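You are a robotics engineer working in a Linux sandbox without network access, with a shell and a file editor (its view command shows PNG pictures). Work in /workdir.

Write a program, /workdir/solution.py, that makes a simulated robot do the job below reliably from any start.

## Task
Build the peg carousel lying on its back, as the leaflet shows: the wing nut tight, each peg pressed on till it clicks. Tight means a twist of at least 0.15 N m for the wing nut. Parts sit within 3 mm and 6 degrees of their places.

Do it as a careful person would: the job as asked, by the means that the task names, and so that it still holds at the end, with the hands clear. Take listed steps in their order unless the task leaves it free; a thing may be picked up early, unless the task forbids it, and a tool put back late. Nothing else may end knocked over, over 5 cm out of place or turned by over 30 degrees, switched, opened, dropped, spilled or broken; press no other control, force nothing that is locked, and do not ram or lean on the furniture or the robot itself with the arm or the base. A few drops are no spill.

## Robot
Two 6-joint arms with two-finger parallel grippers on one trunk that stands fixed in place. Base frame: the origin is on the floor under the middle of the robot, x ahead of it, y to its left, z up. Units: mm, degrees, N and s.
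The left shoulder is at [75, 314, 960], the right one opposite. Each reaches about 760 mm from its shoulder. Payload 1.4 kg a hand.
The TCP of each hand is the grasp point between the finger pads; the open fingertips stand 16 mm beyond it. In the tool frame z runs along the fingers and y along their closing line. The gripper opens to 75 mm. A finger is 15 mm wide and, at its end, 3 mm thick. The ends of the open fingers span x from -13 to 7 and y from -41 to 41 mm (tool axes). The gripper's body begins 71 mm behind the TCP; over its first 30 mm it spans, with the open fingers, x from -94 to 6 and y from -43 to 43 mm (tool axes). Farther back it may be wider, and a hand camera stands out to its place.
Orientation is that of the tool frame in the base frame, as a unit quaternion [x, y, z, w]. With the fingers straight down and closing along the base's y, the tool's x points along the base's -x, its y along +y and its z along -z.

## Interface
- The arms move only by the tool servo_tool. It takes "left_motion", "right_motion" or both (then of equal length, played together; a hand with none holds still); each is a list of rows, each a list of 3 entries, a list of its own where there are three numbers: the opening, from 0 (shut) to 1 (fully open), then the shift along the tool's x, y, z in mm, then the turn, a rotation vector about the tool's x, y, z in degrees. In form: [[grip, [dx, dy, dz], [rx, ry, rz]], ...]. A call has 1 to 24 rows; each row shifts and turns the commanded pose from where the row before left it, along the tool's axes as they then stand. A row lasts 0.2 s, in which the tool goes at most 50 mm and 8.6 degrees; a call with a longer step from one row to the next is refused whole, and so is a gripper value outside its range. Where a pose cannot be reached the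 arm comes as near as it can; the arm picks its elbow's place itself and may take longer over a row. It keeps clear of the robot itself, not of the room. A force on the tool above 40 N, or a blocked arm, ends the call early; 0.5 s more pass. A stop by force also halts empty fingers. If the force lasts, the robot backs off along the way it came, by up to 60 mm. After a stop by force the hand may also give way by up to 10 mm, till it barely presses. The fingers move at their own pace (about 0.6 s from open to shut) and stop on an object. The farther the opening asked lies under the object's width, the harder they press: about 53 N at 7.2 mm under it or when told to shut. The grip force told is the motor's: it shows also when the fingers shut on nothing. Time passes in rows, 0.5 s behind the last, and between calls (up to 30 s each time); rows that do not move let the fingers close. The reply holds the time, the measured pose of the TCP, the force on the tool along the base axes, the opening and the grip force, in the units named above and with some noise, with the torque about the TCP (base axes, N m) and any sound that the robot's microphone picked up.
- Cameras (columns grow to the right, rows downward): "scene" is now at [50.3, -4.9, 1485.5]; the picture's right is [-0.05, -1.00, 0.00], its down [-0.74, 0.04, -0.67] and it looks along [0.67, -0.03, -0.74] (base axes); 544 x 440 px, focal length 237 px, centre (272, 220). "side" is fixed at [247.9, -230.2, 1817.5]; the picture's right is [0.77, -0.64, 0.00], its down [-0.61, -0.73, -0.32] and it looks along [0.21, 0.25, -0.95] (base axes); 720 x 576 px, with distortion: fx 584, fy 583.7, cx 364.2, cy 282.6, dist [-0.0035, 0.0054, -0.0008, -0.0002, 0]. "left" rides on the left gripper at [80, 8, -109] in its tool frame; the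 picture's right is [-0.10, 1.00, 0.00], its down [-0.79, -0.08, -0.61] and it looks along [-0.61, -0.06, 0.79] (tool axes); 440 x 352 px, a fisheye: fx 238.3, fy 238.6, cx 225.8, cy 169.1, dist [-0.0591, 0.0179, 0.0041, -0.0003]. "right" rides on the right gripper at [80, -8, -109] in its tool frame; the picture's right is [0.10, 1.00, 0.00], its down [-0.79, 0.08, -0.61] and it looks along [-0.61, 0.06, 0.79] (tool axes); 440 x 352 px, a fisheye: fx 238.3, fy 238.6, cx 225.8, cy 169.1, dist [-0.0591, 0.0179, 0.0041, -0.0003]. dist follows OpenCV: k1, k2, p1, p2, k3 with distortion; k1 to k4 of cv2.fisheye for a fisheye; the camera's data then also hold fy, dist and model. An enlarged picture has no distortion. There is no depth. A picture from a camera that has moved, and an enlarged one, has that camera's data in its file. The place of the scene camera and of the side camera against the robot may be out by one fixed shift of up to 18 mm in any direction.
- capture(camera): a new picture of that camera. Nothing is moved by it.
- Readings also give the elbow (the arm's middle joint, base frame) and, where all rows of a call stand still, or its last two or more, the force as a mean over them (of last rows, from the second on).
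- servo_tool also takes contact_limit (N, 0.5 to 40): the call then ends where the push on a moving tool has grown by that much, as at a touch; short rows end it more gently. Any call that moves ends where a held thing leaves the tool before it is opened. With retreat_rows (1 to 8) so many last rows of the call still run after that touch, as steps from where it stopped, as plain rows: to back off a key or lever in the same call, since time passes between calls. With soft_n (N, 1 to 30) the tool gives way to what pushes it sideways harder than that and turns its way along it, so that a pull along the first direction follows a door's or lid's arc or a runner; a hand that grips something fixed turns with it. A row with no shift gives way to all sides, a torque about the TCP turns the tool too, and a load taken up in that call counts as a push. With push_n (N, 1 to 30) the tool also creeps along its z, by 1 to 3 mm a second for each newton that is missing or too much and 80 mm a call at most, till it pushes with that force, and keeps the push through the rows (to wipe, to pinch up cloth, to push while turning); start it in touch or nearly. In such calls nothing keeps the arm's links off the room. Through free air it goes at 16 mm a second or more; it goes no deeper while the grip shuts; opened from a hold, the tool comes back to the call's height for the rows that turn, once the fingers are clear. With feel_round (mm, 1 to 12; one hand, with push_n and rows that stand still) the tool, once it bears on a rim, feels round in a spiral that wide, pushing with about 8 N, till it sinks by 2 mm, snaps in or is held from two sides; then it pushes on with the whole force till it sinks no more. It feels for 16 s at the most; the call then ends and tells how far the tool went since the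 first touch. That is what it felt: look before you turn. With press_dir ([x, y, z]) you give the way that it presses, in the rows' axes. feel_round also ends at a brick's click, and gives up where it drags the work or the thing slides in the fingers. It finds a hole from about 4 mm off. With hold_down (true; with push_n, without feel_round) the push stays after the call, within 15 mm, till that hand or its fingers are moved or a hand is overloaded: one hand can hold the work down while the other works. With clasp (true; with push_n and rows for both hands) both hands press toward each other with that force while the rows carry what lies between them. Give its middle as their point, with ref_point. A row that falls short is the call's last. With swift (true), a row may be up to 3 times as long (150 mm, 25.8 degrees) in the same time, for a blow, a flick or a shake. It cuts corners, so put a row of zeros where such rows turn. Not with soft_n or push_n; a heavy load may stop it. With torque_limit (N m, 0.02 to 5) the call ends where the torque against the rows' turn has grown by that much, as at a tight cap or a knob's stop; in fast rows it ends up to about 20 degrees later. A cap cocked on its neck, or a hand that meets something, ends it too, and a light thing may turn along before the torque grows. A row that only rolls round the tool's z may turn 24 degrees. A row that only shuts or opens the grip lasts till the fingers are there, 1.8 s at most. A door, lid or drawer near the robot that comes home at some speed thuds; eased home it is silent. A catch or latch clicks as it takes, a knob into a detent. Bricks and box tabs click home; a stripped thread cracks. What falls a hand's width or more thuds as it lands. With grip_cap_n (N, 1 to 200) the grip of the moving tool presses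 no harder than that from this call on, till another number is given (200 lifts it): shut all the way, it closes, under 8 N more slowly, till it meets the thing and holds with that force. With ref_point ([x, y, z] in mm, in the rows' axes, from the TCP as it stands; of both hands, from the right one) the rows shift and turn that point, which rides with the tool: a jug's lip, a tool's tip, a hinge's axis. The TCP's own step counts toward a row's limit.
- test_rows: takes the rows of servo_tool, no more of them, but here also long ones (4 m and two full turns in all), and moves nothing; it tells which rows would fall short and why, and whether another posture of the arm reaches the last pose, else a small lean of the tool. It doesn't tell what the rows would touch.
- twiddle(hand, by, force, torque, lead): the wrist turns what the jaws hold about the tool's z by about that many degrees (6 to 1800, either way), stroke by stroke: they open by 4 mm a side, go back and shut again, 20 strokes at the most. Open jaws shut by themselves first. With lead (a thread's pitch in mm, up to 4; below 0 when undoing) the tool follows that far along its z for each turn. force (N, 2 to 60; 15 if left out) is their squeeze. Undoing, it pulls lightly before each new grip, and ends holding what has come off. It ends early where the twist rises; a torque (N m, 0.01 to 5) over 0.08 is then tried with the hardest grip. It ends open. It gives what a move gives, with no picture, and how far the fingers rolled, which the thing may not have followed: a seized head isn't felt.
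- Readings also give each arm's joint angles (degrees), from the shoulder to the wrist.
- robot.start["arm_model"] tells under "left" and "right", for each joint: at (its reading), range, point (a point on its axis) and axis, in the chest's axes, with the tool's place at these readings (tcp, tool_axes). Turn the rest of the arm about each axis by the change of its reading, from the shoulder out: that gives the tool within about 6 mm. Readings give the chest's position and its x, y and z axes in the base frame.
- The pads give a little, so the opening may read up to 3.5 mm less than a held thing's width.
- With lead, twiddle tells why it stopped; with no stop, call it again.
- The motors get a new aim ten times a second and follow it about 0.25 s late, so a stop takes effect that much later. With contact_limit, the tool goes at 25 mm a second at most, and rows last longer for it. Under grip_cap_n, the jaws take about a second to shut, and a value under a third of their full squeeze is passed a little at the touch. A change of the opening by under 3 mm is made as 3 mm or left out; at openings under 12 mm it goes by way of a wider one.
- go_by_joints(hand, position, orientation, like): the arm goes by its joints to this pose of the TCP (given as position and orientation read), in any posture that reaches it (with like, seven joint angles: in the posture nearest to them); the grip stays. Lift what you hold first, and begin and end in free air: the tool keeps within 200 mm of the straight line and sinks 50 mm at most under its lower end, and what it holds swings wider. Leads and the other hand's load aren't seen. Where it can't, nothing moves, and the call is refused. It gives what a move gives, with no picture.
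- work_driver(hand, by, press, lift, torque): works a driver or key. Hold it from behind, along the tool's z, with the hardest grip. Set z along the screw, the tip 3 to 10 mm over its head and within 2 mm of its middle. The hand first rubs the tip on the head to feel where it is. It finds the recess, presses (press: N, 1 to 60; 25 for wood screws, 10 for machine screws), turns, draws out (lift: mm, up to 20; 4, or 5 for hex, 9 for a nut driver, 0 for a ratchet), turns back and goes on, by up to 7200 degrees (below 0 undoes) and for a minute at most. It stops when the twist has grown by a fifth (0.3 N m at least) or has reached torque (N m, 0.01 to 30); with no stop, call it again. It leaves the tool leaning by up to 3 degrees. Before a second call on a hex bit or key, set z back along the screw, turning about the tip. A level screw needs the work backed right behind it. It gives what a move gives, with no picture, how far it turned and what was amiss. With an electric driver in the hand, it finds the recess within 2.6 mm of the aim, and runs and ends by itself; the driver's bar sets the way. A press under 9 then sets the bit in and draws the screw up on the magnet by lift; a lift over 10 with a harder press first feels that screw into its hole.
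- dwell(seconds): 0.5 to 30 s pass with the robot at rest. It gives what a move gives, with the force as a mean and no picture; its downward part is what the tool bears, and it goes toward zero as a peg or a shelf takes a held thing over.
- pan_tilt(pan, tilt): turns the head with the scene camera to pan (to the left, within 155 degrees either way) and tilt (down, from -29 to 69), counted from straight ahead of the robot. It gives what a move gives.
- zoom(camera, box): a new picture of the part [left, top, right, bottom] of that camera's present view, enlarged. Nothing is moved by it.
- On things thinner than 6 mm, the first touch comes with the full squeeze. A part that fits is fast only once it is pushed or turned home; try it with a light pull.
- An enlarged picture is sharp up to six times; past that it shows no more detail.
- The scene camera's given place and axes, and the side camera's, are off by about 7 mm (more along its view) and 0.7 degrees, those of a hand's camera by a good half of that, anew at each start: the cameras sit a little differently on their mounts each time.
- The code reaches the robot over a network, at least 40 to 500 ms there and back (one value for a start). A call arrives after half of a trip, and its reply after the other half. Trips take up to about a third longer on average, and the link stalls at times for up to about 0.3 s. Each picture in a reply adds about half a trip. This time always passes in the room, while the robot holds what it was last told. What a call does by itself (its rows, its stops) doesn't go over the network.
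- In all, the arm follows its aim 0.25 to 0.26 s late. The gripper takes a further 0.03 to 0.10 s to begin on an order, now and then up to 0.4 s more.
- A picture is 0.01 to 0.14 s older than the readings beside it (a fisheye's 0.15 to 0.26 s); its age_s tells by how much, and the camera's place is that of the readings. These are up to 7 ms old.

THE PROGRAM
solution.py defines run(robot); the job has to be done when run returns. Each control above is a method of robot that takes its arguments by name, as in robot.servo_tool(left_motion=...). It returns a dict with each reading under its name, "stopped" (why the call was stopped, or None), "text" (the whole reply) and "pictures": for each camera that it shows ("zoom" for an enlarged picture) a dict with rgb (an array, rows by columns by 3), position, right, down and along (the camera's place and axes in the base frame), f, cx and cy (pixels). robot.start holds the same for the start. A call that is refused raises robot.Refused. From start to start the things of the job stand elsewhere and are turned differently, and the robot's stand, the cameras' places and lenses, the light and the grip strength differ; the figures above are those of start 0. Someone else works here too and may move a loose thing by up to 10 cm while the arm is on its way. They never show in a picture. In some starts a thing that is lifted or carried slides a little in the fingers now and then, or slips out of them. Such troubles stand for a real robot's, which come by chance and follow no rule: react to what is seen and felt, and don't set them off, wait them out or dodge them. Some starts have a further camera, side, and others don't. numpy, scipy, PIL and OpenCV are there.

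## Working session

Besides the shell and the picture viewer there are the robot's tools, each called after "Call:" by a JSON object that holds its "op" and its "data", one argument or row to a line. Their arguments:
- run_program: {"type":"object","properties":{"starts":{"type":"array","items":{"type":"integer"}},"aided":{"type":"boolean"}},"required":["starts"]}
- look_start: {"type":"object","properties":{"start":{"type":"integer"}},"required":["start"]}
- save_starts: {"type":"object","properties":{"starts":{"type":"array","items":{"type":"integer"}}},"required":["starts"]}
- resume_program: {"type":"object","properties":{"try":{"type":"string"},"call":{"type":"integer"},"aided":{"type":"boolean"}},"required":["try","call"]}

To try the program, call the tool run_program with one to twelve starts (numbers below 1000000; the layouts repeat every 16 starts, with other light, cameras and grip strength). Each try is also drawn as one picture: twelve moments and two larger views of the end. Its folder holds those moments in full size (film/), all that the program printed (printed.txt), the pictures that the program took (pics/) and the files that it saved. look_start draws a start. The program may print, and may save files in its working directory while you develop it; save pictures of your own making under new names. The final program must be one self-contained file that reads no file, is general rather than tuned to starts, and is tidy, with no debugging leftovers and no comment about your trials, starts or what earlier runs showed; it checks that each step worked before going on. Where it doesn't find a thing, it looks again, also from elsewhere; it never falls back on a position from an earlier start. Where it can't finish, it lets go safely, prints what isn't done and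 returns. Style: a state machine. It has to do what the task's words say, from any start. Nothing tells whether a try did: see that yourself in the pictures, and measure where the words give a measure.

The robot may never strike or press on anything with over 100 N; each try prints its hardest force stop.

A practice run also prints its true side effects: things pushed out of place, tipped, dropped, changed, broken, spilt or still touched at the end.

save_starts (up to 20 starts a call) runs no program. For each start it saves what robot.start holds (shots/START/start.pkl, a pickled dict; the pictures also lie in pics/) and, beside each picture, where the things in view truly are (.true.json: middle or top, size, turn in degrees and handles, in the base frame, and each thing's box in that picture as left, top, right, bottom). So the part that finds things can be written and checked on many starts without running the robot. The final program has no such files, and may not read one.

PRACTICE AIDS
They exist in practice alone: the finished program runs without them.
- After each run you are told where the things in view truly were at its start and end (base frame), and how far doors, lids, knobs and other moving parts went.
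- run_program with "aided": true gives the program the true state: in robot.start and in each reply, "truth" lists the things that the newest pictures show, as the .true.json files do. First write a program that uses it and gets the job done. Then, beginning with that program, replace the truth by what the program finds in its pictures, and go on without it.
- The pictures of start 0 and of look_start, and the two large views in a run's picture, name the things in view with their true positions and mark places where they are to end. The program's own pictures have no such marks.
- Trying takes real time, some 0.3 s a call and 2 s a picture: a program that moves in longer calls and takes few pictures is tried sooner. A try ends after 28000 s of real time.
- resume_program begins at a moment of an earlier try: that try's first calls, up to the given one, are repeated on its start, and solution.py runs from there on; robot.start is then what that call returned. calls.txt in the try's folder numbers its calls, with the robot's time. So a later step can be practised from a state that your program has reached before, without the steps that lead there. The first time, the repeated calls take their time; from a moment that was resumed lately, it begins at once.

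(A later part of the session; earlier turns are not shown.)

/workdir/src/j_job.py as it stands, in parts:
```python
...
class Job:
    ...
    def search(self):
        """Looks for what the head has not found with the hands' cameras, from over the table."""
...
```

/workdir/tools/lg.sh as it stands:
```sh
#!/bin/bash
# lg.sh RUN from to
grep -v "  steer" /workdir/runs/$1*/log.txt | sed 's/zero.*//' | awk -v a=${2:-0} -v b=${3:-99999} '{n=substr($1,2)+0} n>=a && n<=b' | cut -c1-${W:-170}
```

```bash
cd /workdir && sed -n 281,530p src/j_job.py; cat dev/lib.py
```

```text
        hand.opening = kind.opening
        hand.move(hand.route(backed_off(table.hub @ table.handle()[1] @ grasp, 32), self.height))
        hand.reset_aim()
        self.sight_hub(18)
        if kind is WINGS:
            self.sight_nut((-8, 0, 8))
        self.close_in(kind, table.hub @ table.handle()[1] @ grasp)
        grasp = inv(table.hub) @ hand.tool
        if table.riders():
            way = hub_way(table.hub, site, turn + 3.0 * np.sign(turn) * (kind is HUBS), 20) + [target]
            hand.move(hand.line(*(shifted(hub, -1.0 * UP) @ grasp for hub in way)), pace=0.45)
        else:
            hand.move(hand.route(shifted(target, 12 * UP) @ grasp, hand.tool[2, 3] + 45), pace=0.5)
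            hand.move(hand.line(shifted(target, -5 * UP) @ grasp), pace=0.08)
        table.hub = upright(hand.tool @ inv(grasp), TABLE_Z)
        self.let_go(kind.opening, 45)
        self.sight_hub(16, (-12, -6, 0, 6, 12))
        trace("hub off target", (inv(target) @ table.hub)[:2, 3], yaw_of(inv(target) @ table.hub))  # dbg
        return self.plan

    def fetch(self):
        """Takes a part for the step in hand."""
        table, hand, kind = self.table, self.hand, self.step.kind
        seats = kind.variants(table.hub @ self.step.seat)

        def best_grasp(part):
            return choose_grasp(hand, kind, part.T, seats, obstacles(table.strewn(part) + table.built()),
                                obstacles(table.strewn(part) + [b for b in table.built() if b[0] is PEG]), self.failed)

        parts = [part for part in table.loose if part.kind is kind]
        part = min(parts, key=lambda part: best_grasp(part)[0] + apart(part.T, table.hub) / 200, default=None)
        if part is None or best_grasp(part)[1] is None:
            raise Trouble(f"no {kind.name} is to be had")
        hand.opening = kind.opening
        hand.move(hand.route(backed_off(part.T @ best_grasp(part)[1], 60), self.height))
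        hand.reset_aim()
        seen = self.sight(kind.shape, part.T, 25, turns=(-5, 0, 5))
        table.correct((seen - part.T)[:3, 3])
        part.T = seen
        cost, grasp, held = best_grasp(part)
        trace("grasp", kind.name, part.T[:2, 3], cost, grasp is not None and rotvec(grasp @ pose(turn=tool_turn(0).T)))  # dbg
        if grasp is None:
            raise Trouble(f"the {kind.name} is out of reach")
        self.failed.append(grasp)
        if row_share(hand.tool, backed_off(part.T @ grasp, 50)) > 2.5:
            hand.move(hand.route(backed_off(part.T @ grasp, 50), self.height))
        hand.move(hand.line(backed_off(part.T @ grasp, 50), backed_off(part.T @ grasp, 28)), pace=0.5)
        hand.steer(backed_off(part.T @ grasp, 28), 5.0)
        part.T = self.sight(kind.shape, part.T, 4, table.strewn(part))
        self.close_in(kind, part.T @ grasp)
        table.loose.remove(part)
        self.part, self.held = part, held @ pose(((inv(hand.tool @ held) @ part.T)[:3, 3] * (1, 0, 1)))
        self.task = self.carry
        return self.locate if kind is PEGS else self.carry

    def carry(self):
        """Brings the part over its seat, high enough to see what is under it."""
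        table, hand, kind = self.table, self.hand, self.step.kind
        seat, points = table.hub @ self.step.seat, obstacles(table.strewn())
        if step_cost(hand, table, table.hub, self.step, self.held) > 16 + 4 * self.shifts:
            return self.plan
        self.turn = min(kind.variants(pose()), key=lambda turn: [
            seat_strain(hand, kind, seat @ turn @ inv(self.held), near) for near in (points, None)])
        self.arm_height = TABLE_Z - 1
        hand.move(hand.route(shifted(seat @ self.turn, (kind.entry + kind.lookout) * UP) @ inv(self.held), self.height))
        return self.look_down

    def look_down(self):
        """From well above the seat, finds how the part lies in the fingers and where it has to go."""
        self.hand.reset_aim()
        self.measure(first=True)
        return self.align

    def align(self):
        """Hovers so that lowering the shoulder alone will put the part on its pin or stud."""
        hand, kind = self.hand, self.step.kind
        for attempt in range(6):
            entry = self.seat @ pose((0, 0, kind.entry - 1))
            joints = hand.chain.inverse(entry @ inv(self.held))
            lever = np.linalg.norm((entry[:3, 3] - hand.chain.base)[:2]) - SHOULDER_OUT
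            hover = hand.chain.forward(joints - SHOULDER * np.degrees((HOVER + 1) / lever))
            if row_share(hand.tool, hover) > 0.2:
                hand.move(hand.line(shifted(hover, 3 * UP)), pace=0.15)
            hand.steer(hover, 0.6 * kind.tolerance, apply(self.held, (0, 0, 0)))
            self.measure()
            off = self.landing(kind.entry - 1)[1]
            trace("landing", off[:2, 3], rotvec(off))  # dbg
            lined_up = np.linalg.norm(off[:2, 3]) < kind.tolerance * (1 + 0.15 * attempt)
            if lined_up and np.abs(rotvec(off)).max() < 2.5 and self.offset[2, 3] > kind.entry + 1.5:
                return self.insert
        raise Trouble(f"the {kind.name} will not line up")

    def insert(self):
        """Lowers the part onto its pin or stud, and looks whether it has gone down."""
        hand, kind = self.hand, self.step.kind
        hand.clicked = False
        aim = hand.joints
        for turn in (self.landing(kind.entry - 4)[0] + FRICTION_BAND[1] + 0.3, 0.7, 0.7):
            if self.offset[2, 3] > kind.entry - 2:
                hand.send([aim + SHOULDER * turn * share for share in (1 / 3, 2 / 3, 1, 1, 1)])
                aim = aim + SHOULDER * turn
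                trace("entered", self.offset[:3, 3], hand.force)  # dbg
        for push in (2, 6):
            if self.offset[2, 3] < kind.entry - 2 or kind is PEGS:
                hand.move(hand.line(shifted(hand.tool, (kind.rest - push - self.offset[2, 3]) * UP)), pace=0.05)
            self.measure(down=True)
            self.touch = self.offset[2, 3]
            if kind is PEGS or not kind.rest + 3.5 < self.touch < kind.entry - 3:
                break
        trace("force", hand.force)  # dbg
        if kind is PEGS:
            return self.press if self.touch < kind.entry + 1 else self.lift_off
        return self.release if self.touch < kind.rest + 3.5 else self.lift_off

    def lift_off(self):
        """Lifts a part that has not gone home, to line it up again."""
        hand, kind = self.hand, self.step.kind
        if kind is PEGS:
            self.feel_arm(self.touch - kind.entry)
        hand.move(hand.line(shifted(hand.tool, (kind.entry + kind.lookout - self.offset[2, 3]) * UP)), 0.15)
        self.step.tries += 1
        if self.step.tries % 4 == 0:
            raise Trouble(f"the {kind.name} will not go down")
        return self.look_down

    def press(self):
        """Presses the peg harder and harder till it clicks."""
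        hand = self.hand
        joints = hand.joints
        for force in PEG_PRESSES:
            aim = joints + hand.give(joints, self.held[:3, 3], -force * UP)
            if np.linalg.norm((hand.nominal.forward(aim) - hand.read)[:3, 3]) > MOST_LEAD:
                break
            hand.send([aim] * 3)
            trace("press", force, hand.force, self.offset[:3, 3])  # dbg
            if hand.clicked:
                return self.release
        hand.send([joints] * 3)
        self.measure(down=True)
        home = self.offset[2, 3] < self.touch - 6 and np.linalg.norm(self.offset[:2, 3]) < 3
        return self.release if home else self.lift_off

    def release(self):
        """Lets go, and checks that the part has stayed on its seat."""
        table, hand, step = self.table, self.hand, self.step
        place = self.seat if step.carrier else hand.tool @ self.held
        self.let_go(step.kind.width + 16, 22)
        table.hub = upright(table.hub, TABLE_Z)
        if step is table.nut:
            step.place = inv(table.hub) @ upright(place, place[2, 3])
        view = hand.look(step.kind.shape.around(place, 8))
        fit = find_shape(view, step.kind.shape, place, 8, table.built(), slack=(4, 4, 4, 3, 3, 6))
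        show(view, [(step.kind.shape, fit.T)], f"released {fit.share:.2f}", table.built())  # dbg
        trace("released", fit.share, fit.count, (inv(place) @ fit.T)[:3, 3], rotvec(inv(place) @ fit.T))  # dbg
        step.done = fit.good(0.5, 25) or step.kind is PEGS
        if not fit.good(0.5, 25):
            raise Trouble(f"the {step.kind.name} is not to be seen on its seat")
        self.troubles, self.shifts, self.failed = 0, 0, []
        return self.plan

    def reach_nut(self):
        """Brings the open fingers over the nut."""
        table, hand = self.table, self.hand
        nut = table.hub @ table.nut.place
        grasp, end = self.stroke = choose_stroke([hand], nut[:3, 3])[1:]
        if grasp is None:
            return self.plan
        trace("stroke", hand.side, rotvec(grasp @ pose(turn=tool_turn(90).T)), end)  # dbg
        hand.opening = FULL_OPENING
        hand.move(hand.route(flat(*nut[:3, 3] + 30 * UP, end + 90) @ grasp, nut[2, 3] + 70))
        self.sight_hub(16)
        self.home = self.sight_nut(range(-90, 90, 10))[:3, 3]
        return self.screw

    def screw(self):
        """One stroke on the wing nut, pressing down so that the table holds the carousel against the twist.

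        The carousel creeps meanwhile, so each stroke also leans toward where it stood at first."""
        table, hand, (grasp, end) = self.table, self.hand, self.stroke
        self.strokes += 1
        if self.strokes > MOST_STROKES:
            raise Trouble("the wing nut does not get tight")
        nut = table.hub @ table.nut.place
        start = end + 10 + (yaw_of(nut) - end - 10) % 180
        now = end + 90 + wrap(yaw_of(hand.tool @ inv(grasp)) - end - 90)
        over = nut[:3, 3] + OVER_WINGS * UP
        hand.move(hand.line(*(flat(*over, yaw) @ grasp for yaw in np.linspace(now, start, 12))), pace=0.85)
        hand.reset_aim()
        nut = self.sight_nut((-8, 0, 8))
        start += wrap(yaw_of(nut) - start, 180)
        hand.move(hand.line(*(flat(*nut[:3, 3] + z * UP, start) @ grasp for z in (OVER_WINGS - 4, 1))), pace=0.15)
        self.take(WINGS, flat(*nut[:3, 3], start) @ grasp)
        axis = (hand.tool @ inv(grasp))[:3, 3]
        homeward = np.clip(self.home - axis, -8, 8) * (1, 1, 0) / 180
        trace("homeward", homeward * 180)  # dbg
        load = (inv(grasp)[:3, 3], -SCREW_PRESS * UP)
        hand.move([hand.joints] * 3, load=load)
        yaws = np.linspace(start, end, int((start - end) / 36) + 2)
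        for first, last in zip(yaws, yaws[1:]):
            way = [flat(*axis + (start - yaw) * homeward, yaw) @ grasp for yaw in np.linspace(first, last, 6)[1:]]
            hand.move([hand.chain.inverse(T) for T in way], 0.85, load)
            self.twists.append(hand.twist)
            table.tight = hand.twist - np.median(self.twists) > TIGHT_TWIST
            if table.tight:
                break
        trace("twists", np.array(self.twists[-len(yaws) + 1:]) * 100, "force", hand.force, "z", nut[2, 3])  # dbg
        table.nut.place = flat(*table.nut.place[:3, 3], yaw_of(inv(table.hub) @ hand.tool @ inv(grasp)))
        self.let_go(FULL_OPENING, OVER_WINGS + 3)
        if table.tight:
            return self.survey
        return self.screw if apart(nut, pose(self.home)) < MOST_CREEP else self.plan

    def put_back(self):
        """Sets the held part down where it came from; a peg goes beside the pin that it stood on."""
        table, hand, part = self.table, self.hand, self.part
        places = [shifted(part.T, 20 * (part.kind is PEGS) * heading(yaw)) for yaw in ALL_ROUND]
        place = min(places, key=lambda T: tray_gap(table.trays, T[:3, 3]))
        hand.move(hand.route(shifted(place, 12 * UP) @ inv(self.held), self.height))
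        hand.steer(shifted(place, 12 * UP) @ inv(self.held), 1.0, self.held[:3, 3])
        hand.move(hand.line(shifted(place, -3 * UP) @ inv(self.held)), pace=0.05)
        self.let_go(part.kind.opening)
        return self.survey if self.troubles < MOST_TROUBLES else self.leave

    def recover(self):
        """After a trouble: keeps a part that is still held for one more look round, else frees the hand."""
        hand = self.hand
        hand.relax()
        if self.part and hand.width > self.part.kind.width - 5:
            if self.part.kind is PEGS and hand.clicked:
                return self.release
            return self.survey if self.troubles == 1 else self.put_back
        trace("TRUTH", [(t["name"], t["centre"], t["yaw"], t["tilt"]) for _, _, t in true_poses()])  # dbg
        if not hand.opening:
            self.let_go(hand.width + 16)
        return self.survey if self.troubles < MOST_TROUBLES else self.leave

    def inspect(self):
        """With the hands clear, looks whether every part is in its place."""
        following = self.survey()
        return following if self.table.pending() else None

    def leave(self):
        for hand in self.hands.values():
            hand.park(905.0)


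def run(robot):
    Job(robot).run()
import glob as _g
import pickle,json,time,os,sys,traceback
from PIL import Image
for _f in sorted(_g.glob('/workdir/src/[a-y]_*.py')): exec(compile(open(_f).read(),_f,'exec'))
np.set_printoptions(precision=1,suppress=True,linewidth=200,legacy='1.25')
def load(f):
    p=json.load(open(f[:-4]+'.json')); p['rgb']=np.array(Image.open(f).convert('RGB')); return View(p)
def draw(v,items,scale=1.5,others=()):
    im=cv2.resize(v.rgb,None,fx=scale,fy=scale,interpolation=cv2.INTER_CUBIC).clip(0,255).astype(np.uint8)
    for sh,T in items:
        e=Edges(v,sh,T,[o for o in list(items)+list(others) if o[1] is not T],most=300)
        if not len(e.point): continue
        px,t,a=e.locate(v,T); tg,_,s=e.search(v,T,3)
        ok=(np.linalg.norm(tg-px,axis=1)<1.3)&(s>0.1)
        for p,o in zip(px,ok):
            cv2.circle(im,tuple((((p+0.5)*scale-0.5)*16).astype(int)),10,(0,0,255) if o else (255,0,0),-1,cv2.LINE_AA,4)
    return im
def save(ims,f,cols=2):
    h=max(i.shape[0] for i in ims);w=max(i.shape[1] for i in ims)
    M=np.zeros((h*((len(ims)+cols-1)//cols),w*cols,3),np.uint8)
    for k,i in enumerate(ims): M[k//cols*h:k//cols*h+i.shape[0],k%cols*w:k%cols*w+i.shape[1]]=i
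    Image.fromarray(M).save(f)
DBG={'n':0,'calls':[],'log':None,'clock':0,'robot':None}
def trace(*a):
    s=' '.join(f'{x:.2f}' if isinstance(x,(float,np.floating)) else str(x) for x in a)
    if DBG['log'] is None: print(s); return
    DBG['log'].write(f"[{DBG['robot'].n}] {s}\n"); DBG['log'].flush()
def unload(L): return [(s2,T@T2) for s,T in L for s2,T2 in getattr(s,'things',[(s,np.eye(4))])]
def show(v,items,tag='',others=(),index=False):
    if DBG['log'] is None: return
    n=DBG['robot'].n
    pickle.dump(dict(pic=DBG['robot'].pics,camera=v.camera,screens=[T for s,T in v.screens],tag=tag,items=[(NAMES[id(getattr(s,'bare',s))],T) for s,T in items],others=[(NAMES[id(s)],T) for s,T in unload(others)+[x for i in items for x in unload([i])[1:]]],
        f=v.f,centre=v.centre,rgb=cv2.imencode('.png',v.rgb.astype(np.uint8))[1]),open(next(f for k in range(99) for f in [f'dbg_{n:04d}_{k}.pkl'] if not os.path.exists(f)),'wb'))
SHAPES=dict(hub=HUB,arm=ARM,disc=DISC,nut=NUT,peg=PEG); NAMES={id(v):k for k,v in SHAPES.items()}
def unshow(f):
    d=pickle.load(open(f,'rb')); C=d['camera']
    v=View(dict(rgb=cv2.imdecode(d['rgb'],1),f=d['f'],cx=d['centre'][0]+0.5,cy=d['centre'][1]+0.5,position=C[:3,3],right=C[:3,0],down=C[:3,1],along=C[:3,2]))
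    v.screens=list(zip([PALM,FINGERS[-1],FINGERS[1]],d['screens']))
    return v,[(SHAPES[n],T) for n,T in d['items']],[(SHAPES[n],T) for n,T in d['others']],d['tag']
def log_call(h):
    r=h.reply
    DBG['calls'].append((DBG['robot'].n,h.side,h.joints,h.nominal.inverse(h.aim),np.array(r.get(h.side+'_mean force',h.force)),np.array(r[h.side+'_torque']),h.width,h.chain.zero))
    extra={k:v for k,v in r.items() if not k.startswith(('left','right','chest','head','clock','text','pictures','truth','stops so','stopped'))}
    known=('left','right','chest','head','clock','stops so')
    lines=[l for l in r['text'].split('\n') if not l.startswith(known)]
    if lines or extra: trace('   !!',lines,extra)
class Spy:
    def __init__(s,robot):
        s.r=robot; s.n=0; s.pics=0; s.Refused=robot.Refused; s.start=dict(robot.start)
        if 'arm_model' not in s.start or 'left' not in s.start.get('pictures',{}):
            s.start['arm_model']=pickle.load(open('/workdir/shots/0/start.pkl','rb'))['arm_model']
            s.start['pictures']={c:robot.capture(camera=c)['pictures'][c] for c in ('left','right','scene')}; s.n=3
    def __getattr__(s,k):
        def f(**kw):
            s.n+=1; r=getattr(s.r,k)(**kw)
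            if r.get('truth'): DBG['truth']=r['truth']
            return r
        return f
def debug_run(robot,fn):
    DBG['robot']=Spy(robot); DBG['log']=open('log.txt','w'); t=time.time()
    try: fn(DBG['robot'])
    finally:
        pickle.dump(DBG['calls'],open('calls.pkl','wb')); print('real %.0f s, cpu %.0f s'%(time.time()-t,time.process_time()))

KINDS={k:v for k,v in globals().items() if isinstance(v,(Kind,Shape))}
class _P(pickle.Pickler):
    def persistent_id(s,o):
        if isinstance(o,Spy): return 'robot'
        for k,v in KINDS.items():
            if o is v: return k
        if isinstance(o,dict) and 'rgb' in o and 'dist' in o: return ('lens',{k:v for k,v in o.items() if k!='rgb'},o['rgb'].shape)
        if isinstance(o,dict) and 'pictures' in o: return ('reply',)
class _U(pickle.Unpickler):
    def persistent_load(s,k):
        if k=='robot': return DBG['robot']
        if isinstance(k,tuple): return dict(k[1],rgb=np.zeros(k[2],np.uint8)) if k[0]=='lens' else {}
        return KINDS[k]
def checkpoint(job,state):
    if DBG['log'] is None: return
    _P(open(f"ck_{DBG['robot'].n:04d}.pkl",'wb')).dump((job,state.__name__))
    pickle.dump(DBG['calls'],open('calls.pkl','wb'))
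    stop=DBG.get('stop')
    if stop and stop(job,state.__name__): raise SystemExit
def dev_run(robot,resume=None,stop=None,state=None,fix=None):
    DBG['stop']=stop; DBG['log']=open('log.txt','w'); t=time.time()
    if resume:
        DBG['robot']=spy=Spy.__new__(Spy); spy.r=robot; spy.pics=0; spy.Refused=robot.Refused; spy.start=robot.start; spy.n=resume[1]
        job,name=_U(open(_g.glob(f'/workdir/runs/{resume[0]}*/ck_{resume[1]:04d}.pkl')[0],'rb')).load()
    else:
        DBG['robot']=Spy(robot); job=Job(DBG['robot']); name='survey'
    try:
        if fix: fix(job)
        job.run(getattr(job,state or name))
    except SystemExit: pass
    except Exception: traceback.print_exc(limit=-3)
    finally:
        pickle.dump(DBG['calls'],open('calls.pkl','wb')); print('real %.0f s, cpu %.0f s'%(time.time()-t,time.process_time()))

def true_poses():
    T=DBG.get('truth') or []
    if isinstance(T,dict): T=T.get('things',[t for v in T.values() if isinstance(v,dict) for t in v.get('things',[])])
    out=[]
    for t in T:
        c=np.array(t['centre']); n=t['name']
        if n=='carousel hub': out.append((HUB,flat(*(c-37*heading(t['yaw']+90))[:2],740,t['yaw']+60),t))
        elif n=='carousel arm': out.append((ARM,flat(*c,t['yaw'])@pose((-48.75,0,-14)),t))
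        elif n in('locking disc','wing nut','swivel peg'):
            sh={'locking disc':DISC,'wing nut':NUT,'swivel peg':PEG}[n]; out.append((sh,flat(*c,t['yaw'])@pose(-sh.middle),t))
    return out
def true_offset(job):
    P=true_poses(); st=job.step; me=job.hand.tool@job.held
    held=[p for p in P if p[0] is st.kind.shape]
    if not held: return ''
    h=min(held,key=lambda p:np.linalg.norm((p[1]-me)[:3,3])-2*min(p[1][2,3]-745,10))
    if st.carrier: seats=[T@pose((96,0,ARM_TOP)) for s,T,t in P if s is ARM]
    else: seats=[T@st.seat for s,T,t in P if s is HUB]
    if not seats: return ''
    seat=min(seats,key=lambda T:apart(T,h[1]))
    return f"TRUE {job.seat[:3,:3].T@(h[1]-seat)[:3,3]} tilt {h[2]['tilt']}"
```

```bash
cd /workdir && ls runs | tail -14; W=170 tools/lg.sh 039_start71 660 960 | grep -v steer | head -120
```

```text
037_start79
038_start7
039_start64
039_start71
039_start72
039_start74
039_start76
039_start77
039_start78
039_start81
039_start82
039_start85
039_start86
039_start95
[661] hub 1.54 0.89 325 [ 2.1  4.5 -0.3] [-0.4 -0.4 -2. ]
[662] seated [(1, 0.91), (1, 0.81), (1, 0.87), (1, 0.92), (1, 0.88), (1, 0.88), (1, 0.76), (1, 0.87), (0, 0.08), (0, 0.21), (0, 0.18), (0, 0.04), (0, 0.04), (0, 0.05)]
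[662] spot 2 [0.85, 0.86, 0.89, 0.92, 0.93, 0.94]
[662] spot 3 []
[662] spot 1 []
[662] spot 4 []
[662] STATE plan
[662] plan peg [ 0.   0.  14.8  0.   0.   0. ] [ 333.5 -122.9] -162.05 site [ 351. -132.] 35.31 edge 194.00
[662] STATE locate
[665] reset [ 0. -0.  0.  0.  0.  0.] 1078.80
[667] sight 0.66 411 raw [-4.5  2.1  0. ] now [-4.8  1.9] -3.77 
[668] sight 0.70 206 raw [ 0.   0.2 -0.4] now [0.  0.2] 29.74 
[668] STATE fetch
[670] reset [ 0.1 -0.   0.  -0.  -0.  -0.1] 1086.30
[671] sight 0.85 149 raw [-3.2 -4.2 -4.5] now [-2.5 -4.4] -6.27 
[671] grasp peg [ 356.2 -349.9] 0.00 [0. 0. 0.]
[674] sight 0.90 147 raw [-0.1  0.3 -2.7] now [-0.1  0.4] -0.12 
[679] grasp error [0.1 1.  1.1] [-0.4  0.2 -0.2]
[680] width 11.00
[680] STATE locate
[683] reset [ 0.  0. -0.  0.  0.  0.] 1104.70
[685] sight 0.69 398 raw [0.9 1.  0.7] now [0.7 0.5] 0.01 
[685] STATE carry
[686] STATE look_down
[687] reset [ 0.1 -0.1  0.1 -0.   0.1 -0. ] 1110.40
[688] held 0.94 52 [ 1.8  0.3 -1.5] [0.1 0.9 0.2]
[689] arm fit 0.85 130 [3.1 9.8] 2.54
[689] measure off [ 2.2 13.5 48.2] [ 0.7  1.6 -2. ] base 739.00 [0. 0.] TRUE [ 1.7 12.5 48.6] tilt 1 
[689] STATE align
[697] held 0.91 67 [ 0.1 -0.1 -0.1] [ 0.  -0.5 -0.4]
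[698] arm fit 0.79 86 [-0.5 -1.1] 0.31
[698] measure off [ 2.2 -4.9 14.3] [-1.1 -0.8 -0.7] base 739.00 [0. 0.] TRUE [ 0.7 -5.2 14.6] tilt 1 
[698] landing [-0.2 -1.6] [-0.2 -0.1 -0.7]
[701] held 0.89 66 [-0. -0.  0.] [-0. -0.  0.]
[702] arm fit 0.83 87 [-0.1 -0.3] 0.00
[702] measure off [ 2.3 -3.4 14.4] [-0.8 -0.9 -0.7] base 739.00 [0. 0.] TRUE [ 0.3 -3.2 14.6] tilt 1 
[702] landing [-0.2  0. ] [ 0.2 -0.1 -0.7]
[702] STATE insert
[703] entered [-0.5  1.   6.4] [-2.4 -0.7  5.2]
[705] held 0.93 60 [ 0.  -0.1  0. ] [-0.2 -0.   0. ]
[705] measure off [0.2 0.5 6.9] [ 0.3 -0.1 -0.6] base 739.00 [0. 0.] TRUE [-0.4 -0.3  7.6] tilt 1 
[705] force [2.  0.6 3.1]
[705] STATE press
[706] press 8 [0.9 0.1 4.9] [0.5 1.  6.6]
[707] press 13 [0.5 0.  6.9] [0.3 1.  4.9]
[708] press 17 [ 0.3 -0.5 10.1] [1.1 1.7 3.4]
[709] press 20 [ 0.3 -0.3 12.7] [0.7 1.5 2.7]
[710] press 23 [-0.6 -0.3 14.3] [0.6 1.4 1.9]
[711]    !! ['heard: snap'] {'heard': 'snap'}
[711] press 26 [ 0.3 -0.9 14.8] [ 1.   2.  -1.6]
[711] STATE release
[715] released 0.92 132 [ 0.1  0.4 -0.4] [-0.1  0.2 -0.8]
[715] STATE plan
[715] plan peg [ 0.  14.5  0.   0.   0. ] [ 332.2 -124. ] -165.81 site [ 351. -135.] 33.99 edge 187.88
[715] STATE fetch
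[717] reset [ 0.1  0.   0.1 -0.1  0.2  0.1] 1142.10
[718] sight 0.83 146 raw [-1.7 -5.2  4.1] now [-1.7 -5.1] -4.57 
[718] grasp peg [ 285.9 -353.3] 0.00 [0. 0. 0.]
[720] sight 0.93 148 raw [-1.   2.8 -2.2] now [-1.1  3. ] -0.85 
[724] grasp error [0.4 0.5 0. ] [-0.3 -0.  -0. ]
[725] width 11.00
[725] STATE locate
[728] reset [-0.  -0.1  0.1 -0.1  0.   0.1] 1157.90
[730] sight 0.69 419 raw [-2.7  4.8  0.2] now [-2.9  4.1] 0.03 
[730] STATE carry
[731] STATE look_down
[732] reset [-0.  -0.   0.1 -0.  -0.  -0. ] 1163.60
[733] held 0.91 53 [ 1.  -0.1  0.8] [-0.   0.3 -0.1]
[734] arm fit 0.27 100 [ 0.  -4.8] -3.03
[734] TROUBLE an arm is not where it was seen before
[734] STATE recover
[735] STATE survey
[742] hub 1.56 0.87 328 [ 1.4  4.1 -1.1] [-0.6  0.  -2. ]
[743] seated [(1, 0.88), (1, 0.85), (1, 0.88), (1, 0.91), (1, 0.87), (1, 0.89), (1, 0.75), (1, 0.86), (1, 0.81), (0, 0.21), (0, 0.15), (0, 0.1), (0, 0.04), (0, 0.05)]
[743] spot 2 [0.89, 0.89, 0.89, 0.92]
[743] spot 3 []
[743] spot 1 []
[743] spot 4 []
[743] STATE plan
[743] plan peg [ 0.  16.4  0.   0.   0. ] [ 326.1 -126.4] -161.95 site [ 351. -135.] 28.58 edge 186.00
[743] STATE locate
[746] reset [-0.1 -0.1  0.1 -0.1 -0.1 -0.1] 1185.30
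[748] sight 0.73 412 raw [2.9 5.7 0.3] now [2.8 5.3] -3.81 
[748] STATE carry
[749] STATE look_down
[750] reset [-0.1  0.  -0.   0.1 -0.1  0. ] 1190.60
[751] held 0.97 68 [ 0.9  0.1 -1.8] [-0.1  0.1  0.1]
[752] arm fit 0.21 84 [-4. -0.] -0.09
[752] TROUBLE an arm is not where it was seen before
[752] STATE recover
[753] STATE put_back
[761] STATE survey
[769] hub 1.56 0.90 323 [ 0.5  3.  -0.6] [-0.5 -0.2 -2.2]
[770] seated [(1, 0.84), (1, 0.84), (1, 0.89), (1, 0.91), (1, 0.88), (1, 0.89), (1, 0.77), (1, 0.86), (1, 0.75), (0, 0.19), (0, 0.21), (0, 0.08), (0, 0.05), (0, 0.05)]
[770] spot 2 [0.89, 0.89, 0.89, 0.9, 0.92]
[770] spot 3 []
[770] spot 1 []
[770] spot 4 []
[770] STATE plan
[770] plan peg [ 0.  14.6  0.   0.   0. ] [ 328.6 -121. ] -162.21 site [ 351. -132.] 23.66 edge 190.00
[770] STATE locate
[773] reset [-0.  -0.   0.1 -0.  -0.  -0. ] 1229.80
[775] sight 0.71 408 raw [ 0.5 -0.2  0.1] now [ 0.4 -0.5] -3.55 
[776] sight 0.68 209 raw [ 0.2  0.2 -0.7] now [0.2 0.2] 0.16 
[776] STATE fetch
[779] reset [ 0.1 -0.   0.1 -0.   0.   0.1] 1239.20
[780] sight 0.86 152 raw [ 1.5 -4.9 -3.6] now [ 2.4 -4.2] -4.00 
[780] grasp peg [ 308.4 -350.9] 0.00 [  0.   0. 180.]
[783] sight 0.92 154 raw [-0.7  1.  -1.5] now [-0.5  1.3] -0.51 
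[787] grasp error [-0.3 -0.6  0.1] [0.1 0.  0.3]
[788] width 11.00
[788] STATE locate
[791] reset [-0.  0. -0. -0. -0. -0.] 1258.40
[793] sight 0.70 391 raw [-1.9  1.5  0.2] now [-1.6  1. ] 0.06 
[793] STATE carry
[794] STATE look_down
[795] reset [-0.  -0.   0.1 -0.  -0.  -0. ] 1263.60
[796] held 0.92 84 [1.8 0.2 0.2] [ 0.3 -0.1 -0. ]
[797] arm fit 0.37 83 [-0.1  4.6] 3.46
[797] TROUBLE an arm is not where it was seen before
```

```bash
cd /workdir && cat dev/t_plan.py dev/truth.py; cat tools/multi.py tools/dbg.py tools/lg.sh
```

```text
import sys; sys.path.insert(0,'/workdir/dev')
from truth import *
for s in range(16):
    st=pickle.load(open(f'shots/{s}/start.pkl','rb')); L,R=FakeHand(st,'left'),FakeHand(st,'right')
    th=things_of(s); P=[true_pose(t) for t in th]
    t=Table(None); t.trays=[T for sh,T in P if sh is None]; t.edge=EDGES[s]; t.hub=[T for sh,T in P if sh is HUB][0]
    pegs=[T for sh,T in P if sh is PEG]
    t.trays=both_trays(P)
    site=choose_site([L,R],t)[0]; site2=choose_site([R],t)[0]
    room=tray_gap(t.trays,site)
    sl=[seat_cost(L,ARMS,flat(*site,a)@pose((PIN_RADIUS,0,0))) for a in range(-180,180,10)]
    pc=[seat_cost(R,PEGS,flat(*site2,a)@pose((117,0,ARM_TOP))) for a in range(-180,180,10)]
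    f=lambda v:''.join('x' if not np.isfinite(c) else str(min(9,int(c))) for c in v)
    ch=choose_stroke([L,R],site+27*UP); print(ch[0] and (ch[0].side[0],int(angle_between(-UP,ch[1][:3,2]).round())),end=' ')
    print(s,site[:2].astype(int),'room',int(room),'inset',int(site[0]-t.edge),'slots',f(sl),'pegs',site2[:2].astype(int),f(pc),'disc %.1f nut %.1f'%(seat_cost(R,DISCS,flat(*site,0)@t.steps[6].seat),seat_cost(R,NUTS,flat(*site,0)@t.steps[7].seat)))
from lib import *
import glob
def things_of(s):
    th={}
    for f in glob.glob(f'/workdir/shots/{s}/pics/*.true.json'):
        for t in json.load(open(f))['things']: th[(t['name'],tuple(t['centre']))]=t
    return list(th.values())
def true_pose(t):
    c=np.array(t['centre']); z=t['foot_top_z'][0]; n=t['name']
    if n=='carousel hub':
        yaw=t['yaw']+60; c=c-37*heading(yaw+30); return HUB,flat(c[0],c[1],TABLE_Z,yaw)
    if n=='carousel arm': return ARM,flat(c[0],c[1],z,t['yaw'])@pose((-48.75,0,0))
    sh={'locking disc':DISC,'wing nut':NUT,'swivel peg':PEG}.get(n)
    return sh,flat(c[0],c[1],z,t['yaw'])
class FakeHand:
    def __init__(s,st,side): s.chain=Chain(st['arm_model'][side]['point'][0]); s.side=side
    give=Hand.give; pressing=Hand.pressing
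EDGES=dict(zip(range(16),(325,250,280,335,335,322,320,168,222,313,235,322,278,233,318,277)))

def both_trays(P):
    pegs=[T for sh,T in P if sh is PEG]; arms=[T for sh,T in P if sh is ARM]
    c=np.mean([T[:3,3] for T in pegs],0); y=yaw_of(pegs[0])
    return [flat(*(c+heading(y+90)*50),y),flat(*np.mean([apply(T,(48.75,0,0)) for T in arms],0),yaw_of(arms[0]))]
import sys,glob; sys.path.insert(0,'/workdir/dev')
from lib import *
# multi.py RUN start:call ...   (last dbg picture at or before the call)
ims=[]; sc=float([a[2:] for a in sys.argv if a.startswith('-x')][0]) if any(a.startswith('-x') for a in sys.argv) else 0.7
for a in [a for a in sys.argv[2:] if not a.startswith('-')]:
    s,n=a.split(':'); fs=[f for f in sorted(glob.glob(f'/workdir/runs/{sys.argv[1]}_start{s}/dbg_*.pkl')) if int(f.split('dbg_')[1][:4])<=int(n)]
    v,items,others,tag=unshow(fs[-1]); im=draw(v,items,sc,others); cv2.putText(im,f'{a} {tag}',(4,14),0,0.5,(255,0,0),1); ims.append(im)
save(ims,'/workdir/v/a.png',min(len(ims),int(1600/max(i.shape[1] for i in ims))))
import sys,glob; sys.path.insert(0,'/workdir/dev')
from lib import *
d=glob.glob(f'/workdir/runs/{sys.argv[1]}*')[0]; ims=[]
args=[a for a in sys.argv[2:] if not a.startswith('-')]; raw='-r' in sys.argv; sc=1.5 if '-b' in sys.argv else 0.7 if '-s' in sys.argv else 0.9
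for a in args:
    lo,hi=(a.split(':')*2)[:2]
    for f in sorted(glob.glob(d+'/dbg_*.pkl')):
        n=int(f.split('dbg_')[1][:4])
        if int(lo)<=n<=int(hi):
            v,items,others,tag=unshow(f); im=draw(v,[] if raw else items,sc,others); cv2.putText(im,f'{n} {tag}',(4,14),0,0.5,(255,0,0),1); ims.append(im)
save(ims[:15],'/workdir/v/a.png',min(len(ims),3 if sc>1 else 5 if sc<0.8 else 4))
#!/bin/bash
# lg.sh RUN from to
grep -v "  steer" /workdir/runs/$1*/log.txt | sed 's/zero.*//' | awk -v a=${2:-0} -v b=${3:-99999} '{n=substr($1,2)+0} n>=a && n<=b' | cut -c1-${W:-170}
```

```bash
cd /workdir && python tools/multi.py 039 71:734 71:752 71:797 64:723 64:747 71:689 -x0.9; W=170 tools/lg.sh 039_start71 797 960 | grep -v steer | grep -v -E "spot|seated|reset" | head -90
```

```text
[797] arm fit 0.37 83 [-0.1  4.6] 3.46
[797] TROUBLE an arm is not where it was seen before
[797] STATE recover
[798] STATE put_back
[807] STATE survey
[814] hub 1.56 0.89 324 [ 1.   3.4 -0.8] [-0.4 -0.1 -2.1]
[815] STATE plan
[815] plan peg [ 0.  14.2  0.   0.   0. ] [ 330.2 -123.6] -162.06 site [ 351. -132.] 22.22 edge 190.00
[815] STATE locate
[820] sight 0.67 406 raw [-2.2  3.4  0.5] now [-2.1  3.1] -3.73 
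[821] sight 0.68 207 raw [0.3 0.1 0.4] now [0.3 0.1] 0.06 
[821] STATE fetch
[824] sight 0.91 256 raw [-5.9 -5.4 -1.1] now [-5.2 -5. ] -4.87 
[824] grasp peg [ 306.9 -367.6] 3.60 [12. -0.  0.]
[826] sight 0.93 262 raw [-1.1  0.2 -0.1] now [-0.7  0.6] 0.42 
[832] grasp error [-0.1  0.9 -0.1] [-0.2  0.1  0. ]
[833] width 11.00
[833] STATE locate
[837] sight 0.71 423 raw [-1.6  1.4  0.6] now [-1.   0.2] 0.94 
[837] STATE carry
[838] STATE look_down
[840] held 0.97 64 [ 0.5  0.5 -0.6] [ 0.5  0.6 -0.1]
[841] arm fit 0.79 110 [-0.7 12.7] 2.99
[841] measure off [-3.2 10.5 47.9] [-0.1  1.6 -3.3] base 739.00 [0. 0.] TRUE [-2.5 11.3 46.6] tilt 2 
[841] STATE align
[847] held 1.00 69 [-0.  -0.2  0. ] [-0.1 -0.1  0. ]
[848] arm fit 0.80 96 [0.2 0.5] -0.02
[848] measure off [ 6.7  3.4 15.7] [ 0.3 -1.8  0. ] base 739.00 [0. 0.] TRUE [ 6.7  4.  13.6] tilt 2 
[848] landing [0.5 0.8] [-0.4 -0.   0. ]
[848] STATE insert
[849] entered [ 2.5  2.  11.5] [-2.2 -1.5 10.5]
[850] entered [ 2.3  2.2 11.3] [-1.7 -0.6 12.2]
[851] entered [ 2.   2.2 10.9] [-1.2 -1.1 14.4]
[853] held 1.00 60 [-0.1 -0.1  0.2] [-0.1  0.   0. ]
[853] measure off [ 2.6  2.6 11.5] [-0.7  0.6 -0. ] base 739.00 [0. 0.] TRUE [5.4 3.4 9.6] tilt 1 
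[853] force [-1.  -0.2  8.7]
[853] STATE press
[854] press 8 [-0.4 -0.1  7.2] [ 2.7  2.4 11.5]
[855] press 13 [-1.  -0.3 10. ] [ 2.9  1.9 11.1]
[856] press 17 [ 0.4  1.  14.2] [ 2.9  1.5 11.2]
[857] press 20 [-1.1 -0.7 17.4] [ 2.7  1.7 10.9]
[858] press 23 [-0.9 -0.7 19.7] [ 2.7  1.5 10.7]
[859] press 26 [ 0.6  0.9 22.1] [ 2.7  1.5 10.7]
[860] press 29 [-0.1  0.5 24.9] [ 2.8  1.3 10.3]
[861] press 32 [ 0.5  0.1 27.5] [ 1.4  1.4 10.2]
[863] held 1.00 59 [-0. -0. -0.] [-0.1  0.1  0.1]
[863] measure off [ 2.5  2.  12.1] [-0.9  0.8  0. ] base 739.00 [0. 0.] TRUE [ 5.4  3.4 10.6] tilt 2 
[863] STATE lift_off
[863] feel 0.85 arm height 739.85
[864] STATE look_down
[866] held 0.94 68 [-0.1 -0.1  0.2] [-0.  -0.1  0.3]
[867] arm fit 0.85 102 [ 0.1 -0.5] -0.17
[867] measure off [ 3.5  1.6 49.1] [-0.7  0.5  0.4] base 739.85 [0. 0.] TRUE [ 4.2  2.8 48.6] tilt 1 
[867] STATE align
[871] held 0.97 59 [ 0.   0.1 -0.1] [ 0.   0.1 -0.3]
[872] arm fit 0.85 94 [0.4 1.1] 0.07
[872] measure off [ 6.   3.9 14.7] [ 0.7 -1.5 -0.5] base 739.85 [0. 0.] TRUE [ 6.7  4.1 13.6] tilt 1 
[872] landing [0.8 1.7] [ 0.1 -0.1 -0.5]
[875] held 0.97 60 [ 0.1 -0.1 -0.2] [-0.  0. -0.]
[876] arm fit 0.81 86 [ 0.1 -0.5] 0.11
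[876] measure off [ 5.4  1.4 14.6] [ 0.2 -1.6 -0.5] base 739.85 [0. 0.] TRUE [ 6.1  2.1 13.6] tilt 1 
[876] landing [ 0.4 -0.6] [-0.4 -0.1 -0.5]
[876] STATE insert
[877] entered [ 1.6  0.2 10.4] [-2.4 -1.4  9.4]
[878] entered [ 1.4  0.4 10.2] [-1.4 -1.6 12.3]
[879] entered [ 1.2  0.1 10.1] [-1.3 -0.7 14.5]
[881] held 0.97 59 [ 0.1 -0.  -0.1] [-0.1  0.1  0. ]
[881] measure off [ 1.8  0.5 10.6] [-0.7  0.7 -0.3] base 739.85 [0. 0.] TRUE [ 3.9  1.8 10.6] tilt 1 
[881] force [ 0.2 -1.2  7.6]
[881] STATE press
[882] press 8 [-0.5 -0.6  7.5] [ 2.   0.5 10.6]
[883] press 13 [-0.5  0.   9.6] [ 2.2 -0.1 10.2]
[884] press 17 [-0.5 -0.5 13.8] [ 1.9  0.  10.1]
[885] press 20 [-0.7 -0.3 16.1] [ 2.1 -0.4  9.9]
[886] press 23 [ 0.1  0.4 18.7] [ 2.1 -0.6  9.5]
[887] press 26 [-0.5 -0.1 21.3] [ 1.9 -0.2  9.4]
[888] press 29 [-0.4 -0.  24.1] [ 2.  -0.3  9.1]
[889] press 32 [-0.1 -0.1 26. ] [ 2.  -0.7  9.1]
[891] held 0.95 60 [-0.1  0.   0.3] [-0.   0.  -0.1]
[891] measure off [ 1.4  0.1 11.7] [-0.8  0.8 -0.4] base 739.85 [0. 0.] TRUE [ 3.9  1.8 10.6] tilt 1 
[891] STATE lift_off
[891] feel 0.01 arm height 739.87
[892] STATE look_down
[894] held 0.92 66 [-0.3  0.   0.7] [ 0.2 -0.3  0.1]
[895] arm fit 0.85 92 [ 0.1 -0.6] 0.25
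[895] measure off [ 0.5 -0.5 50.2] [-0.5  0.5 -0.6] base 739.87 [0. 0.] TRUE [ 1.3  0.5 49.6] tilt 1 
[895] STATE align
[900] held 0.98 61 [ 0.2 -0.  -0.6] [-0.1  0.1  0.1]
[901] arm fit 0.84 96 [0.1 0.4] -0.08
[901] measure off [ 6.9  2.4 15.3] [ 0.3 -1.3  0. ] base 739.87 [0. 0.] TRUE [ 7.4  2.8 13.6] tilt 1 
```

View /workdir/v/a.png

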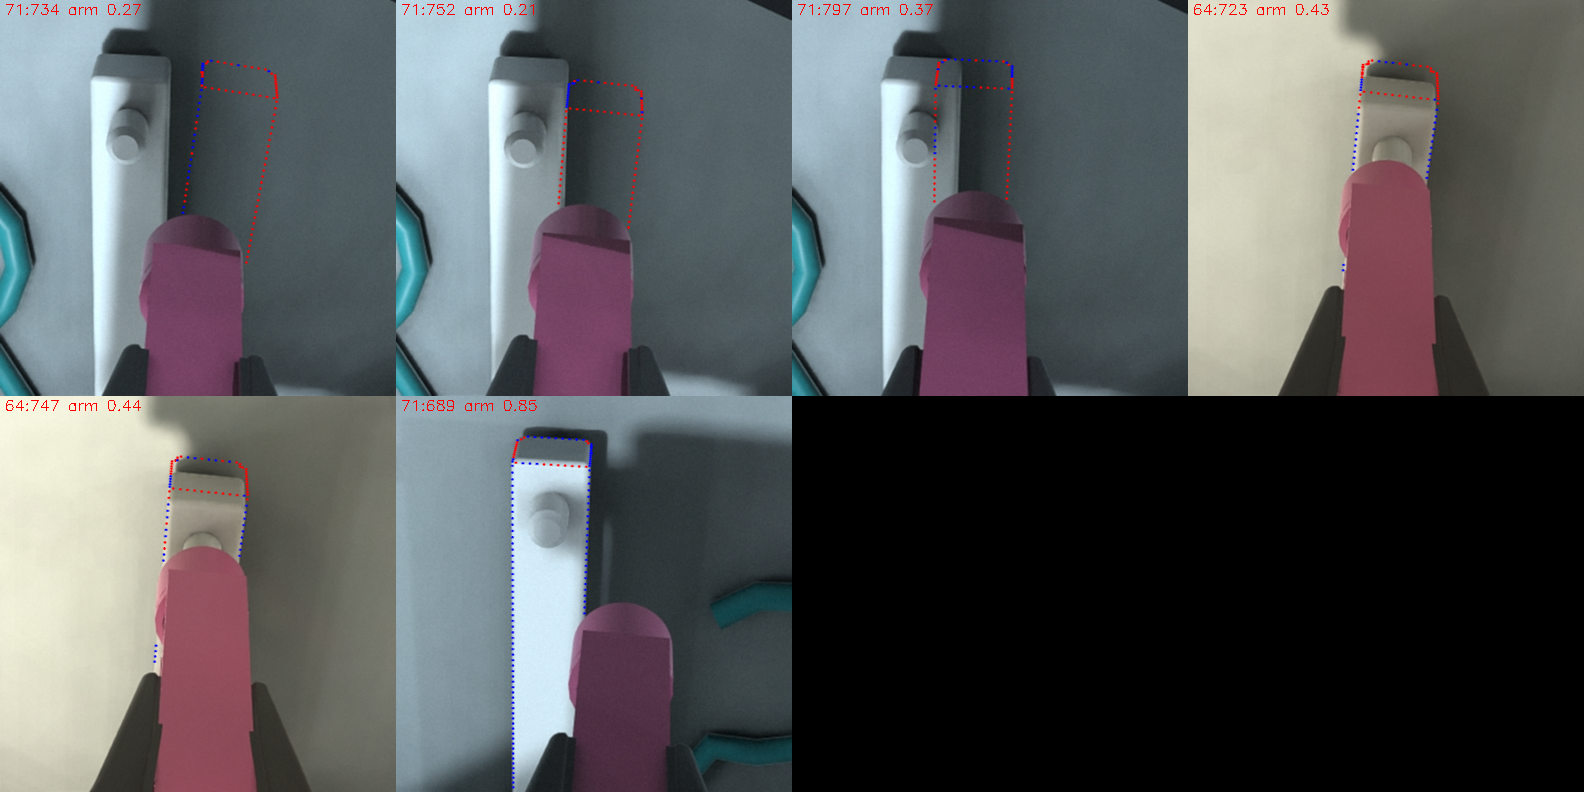

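```bash
cd /workdir && cat > /tmp/land.py <<'E'
import re,glob,sys,numpy as np
np.set_printoptions(precision=1,suppress=True,linewidth=200)
def vec(s): return np.array([float(x) for x in s.split()])
ENTRY=dict(peg=10.6,arm=11.7,disc=26.5,wing=16.5)
rows={}
for d in sorted(sum((glob.glob(f'runs/{r}_start*') for r in sys.argv[1:]),[])):
    L=open(d+'/log.txt').read().split('\n'); kind=None; m=land=None
    for i,l in enumerate(L):
        if ' plan ' in l and 'site' in l: kind=l.split()[2]
        g=re.search(r'measure off \[(.*?)\].*TRUE \[(.*?)\]',l)
        if g: m,t=vec(g[1]),vec(g[2])
        g=re.search(r'landing \[(.*?)\]',l)
        if g: land=vec(g[1])
        if 'STATE insert' in l and m is not None:
            nxt=[x.split('STATE ')[1] for x in L[i+1:i+80] if 'STATE' in x][:2]
            ok='release' in nxt and 'lift_off' not in nxt[:1]
            e=ENTRY[kind]; dr=(land-m[:2])/(m[2]-(e-1)); s=np.linalg.norm(dr); u=dr/s
            at=t[:2]+dr*(t[2]-e)
            rows.setdefault(kind,[]).append((d[5:],l.split(']')[0][1:],s,at@u,at@(-u[1],u[0]),(t-m)[2],(t-m)[:2]@u,ok,land@u))
for k,R in rows.items():
    A=np.array([r[2:] for r in R],float)
    print(k,len(A),'ok',A[:,5].sum(),'slope',A[:,0].mean().round(2),'along mean/sd',A[:,1].mean().round(2),A[:,1].std().round(2),'across',A[:,2].mean().round(2),A[:,2].std().round(2),'dz',A[:,3].mean().round(2),A[:,3].std().round(2),'dalong',A[:,4].mean().round(2),A[:,4].std().round(2),'land',A[:,6].mean().round(2))
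    for lo,hi in((0,.45),(.45,.6),(.6,.8),(.8,2)):
        B=A[(A[:,0]>=lo)&(A[:,0]<hi)]
        if len(B): print('    slope',lo,len(B),'ok',B[:,5].sum(),'along',B[:,1].mean().round(2),B[:,1].std().round(2),'dz',B[:,3].mean().round(2),B[:,3].std().round(2))
    for r in R:
        if not r[7]: print('      fail',r[0],r[1],np.array(r[2:7]))
    print('   ok along range',np.sort(A[A[:,5]>0,1])[[0,1,2,3,-4,-3,-2,-1]])
E
python /tmp/land.py 037 039
```

```text
arm 174 ok 136.0 slope 0.47 along mean/sd -0.66 0.72 across -0.16 1.17 dz -0.54 0.93 dalong 0.11 0.64 land -0.04
    slope 0 78 ok 64.0 along -0.6 0.73 dz -0.38 1.16
    slope 0.45 93 ok 69.0 along -0.72 0.71 dz -0.68 0.65
    slope 0.6 3 ok 3.0 along -0.39 0.24 dz -0.47 0.46
      fail 037_start70 163 [0.4 0.7 0.6 0.4 0.9]
      fail 037_start70 186 [ 0.4 -0.3  0.5 -0.4 -0.3]
      fail 037_start71 240 [ 0.4 -0.7  0.1 -1.5  0.8]
      fail 037_start76 134 [ 0.5 -1.4 -0.6 -1.2 -0.2]
      fail 037_start76 156 [ 0.5 -0.1  0.9  0.5  0.4]
      fail 037_start76 176 [ 0.5 -0.7 -0.4 -0.4  0.6]
      fail 037_start76 198 [ 0.4 -0.1  0.2  0.4  0.9]
      fail 037_start76 233 [ 0.5 -0.6  0.3 -0.1  0.4]
      fail 037_start76 252 [ 0.5 -1.3 -0.3 -0.5 -0.3]
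      fail 037_start76 272 [ 0.5  0.1 -0.8 -0.5  0.2]
      fail 037_start76 285 [ 0.5 -1.2 -0.5 -0.3 -0. ]
      fail 037_start76 337 [ 0.5 -0.8  0.4 -0.9  0. ]
      fail 037_start76 352 [ 0.4 -1.3  0.4 -0.2  0.1]
      fail 037_start76 370 [ 0.5 -1.5 -0.8 -0.7 -0.7]
      fail 037_start76 386 [ 0.4 -1.2  1.1  0.2 -0.4]
      fail 037_start76 434 [ 0.5 -1.3 -0.1 -1.4 -1. ]
      fail 037_start76 491 [ 0.5 -1.7  2.  -2.2 -1.2]
      fail 037_start76 504 [ 0.5 -1.3 -0.1 -1.4  0.1]
      fail 037_start76 529 [ 0.4 -3.2 -0.2 -2.8 -1.4]
      fail 037_start79 238 [ 0.4 -0.3  0.4 -0.4  0.4]
      fail 039_start76 129 [ 0.5 -1.3 -0.7 -0.8 -0.3]
      fail 039_start76 155 [ 0.5 -0.5 -0.2 -0.4 -0. ]
      fail 039_start76 171 [ 0.5 -1.2  0.2  0.   0. ]
      fail 039_start76 188 [ 0.5 -0.2 -1.   0.5  0.2]
      fail 039_start76 234 [ 0.4 -0.1 -0.2  0.1  0.6]
      fail 039_start76 254 [ 0.5 -0.9 -0.4  0.   0.1]
      fail 039_start76 271 [ 0.5 -0.8  0.2  0.2  0.1]
      fail 039_start76 293 [ 0.5 -0.8  0.2  0.2  0.1]
      fail 039_start76 347 [ 0.5 -0.9 -0.5 -0.2 -0.1]
      fail 039_start76 373 [ 0.4 -0.7  0.2 -0.6  0.4]
      fail 039_start76 392 [ 0.4 -1.2 -0.6 -0.2  0. ]
      fail 039_start76 410 [ 0.5 -0.3  0.9  0.1  0.1]
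      fail 039_start76 460 [ 0.4 -1.9  0.4 -1.  -0.6]
      fail 039_start76 511 [ 0.5 -2.2  1.  -2.7 -0.4]
      fail 039_start76 561 [ 0.5 -2.2  2.4 -2.6 -0.9]
      fail 039_start76 585 [ 0.5 -2.4  0.2 -1.5 -1.2]
      fail 039_start86 281 [ 0.4 -0.3 -9.5  5.5 -2.9]
      fail 039_start86 298 [ 0.4 -0.8 -8.5  4.6 -2.8]
   ok along range [-2.1 -2.1 -2.1 -2.1  0.6  0.6  1.1  1.2]
disc 22 ok 22.0 slope 0.42 along mean/sd 0.48 0.79 across -0.35 1.04 dz 0.69 0.63 dalong 0.13 0.58 land 0.48
    slope 0 17 ok 17.0 along 0.55 0.82 dz 0.67 0.69
    slope 0.45 3 ok 3.0 along 0.53 0.53 dz 0.87 0.37
    slope 0.6 2 ok 2.0 along -0.16 0.5 dz 0.55 0.25
   ok along range [-1.2 -0.9 -0.7 -0.2  1.3  1.6  1.6  1.9]
wing 22 ok 22.0 slope 0.42 along mean/sd 1.26 0.47 across -0.78 0.73 dz 1.24 0.47 dalong 0.95 0.4 land 0.2
    slope 0 18 ok 18.0 along 1.23 0.45 dz 1.18 0.42
    slope 0.45 2 ok 2.0 along 1.65 0.65 dz 1.6 0.1
    slope 0.6 2 ok 2.0 along 1.21 0.21 dz 1.45 0.75
   ok along range [0.5 0.6 0.8 0.8 1.9 1.9 1.9 2.3]
peg 128 ok 118.0 slope 0.51 along mean/sd 0.04 1.69 across -0.09 1.08 dz -0.07 1.68 dalong 0.62 1.04 land -0.02
    slope 0 53 ok 50.0 along 0.27 1.64 dz -0.27 1.47
    slope 0.45 54 ok 52.0 along 0.21 1.33 dz 0.21 1.91
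    slope 0.6 16 ok 15.0 along -0.43 1.95 dz 0.02 1.44
    slope 0.8 5 ok 1.0 along -2.89 1.93 dz -1.18 0.78
      fail 037_start68 902 [ 0.4 -3.3 -2.4 -2.2 -1.7]
      fail 037_start72 702 [ 0.5 -1.1  0.4 -0.3 -0.6]
      fail 037_start74 761 [ 0.4 -4.4  1.8 -1.9 -3.1]
      fail 037_start77 644 [ 0.5 -2.4 -1.6 -4.1 -0.4]
      fail 037_start77 1025 [ 0.6 -4.5  2.  -3.7 -1.6]
      fail 039_start71 848 [ 1.1 -4.4 -1.1 -2.1 -0.2]
      fail 039_start71 876 [ 1.1 -3.2  0.3 -1.  -0.9]
      fail 039_start71 901 [ 1.1 -4.6  0.2 -1.7 -0.6]
      fail 039_start71 930 [ 1.1 -3.   0.3 -1.3 -0.6]
      fail 039_start74 880 [ 0.4 -3.  -1.4 -3.5 -1.3]
   ok along range [-2.9 -2.8 -2.7 -2.3  2.6  2.6  2.9  3. ]
```

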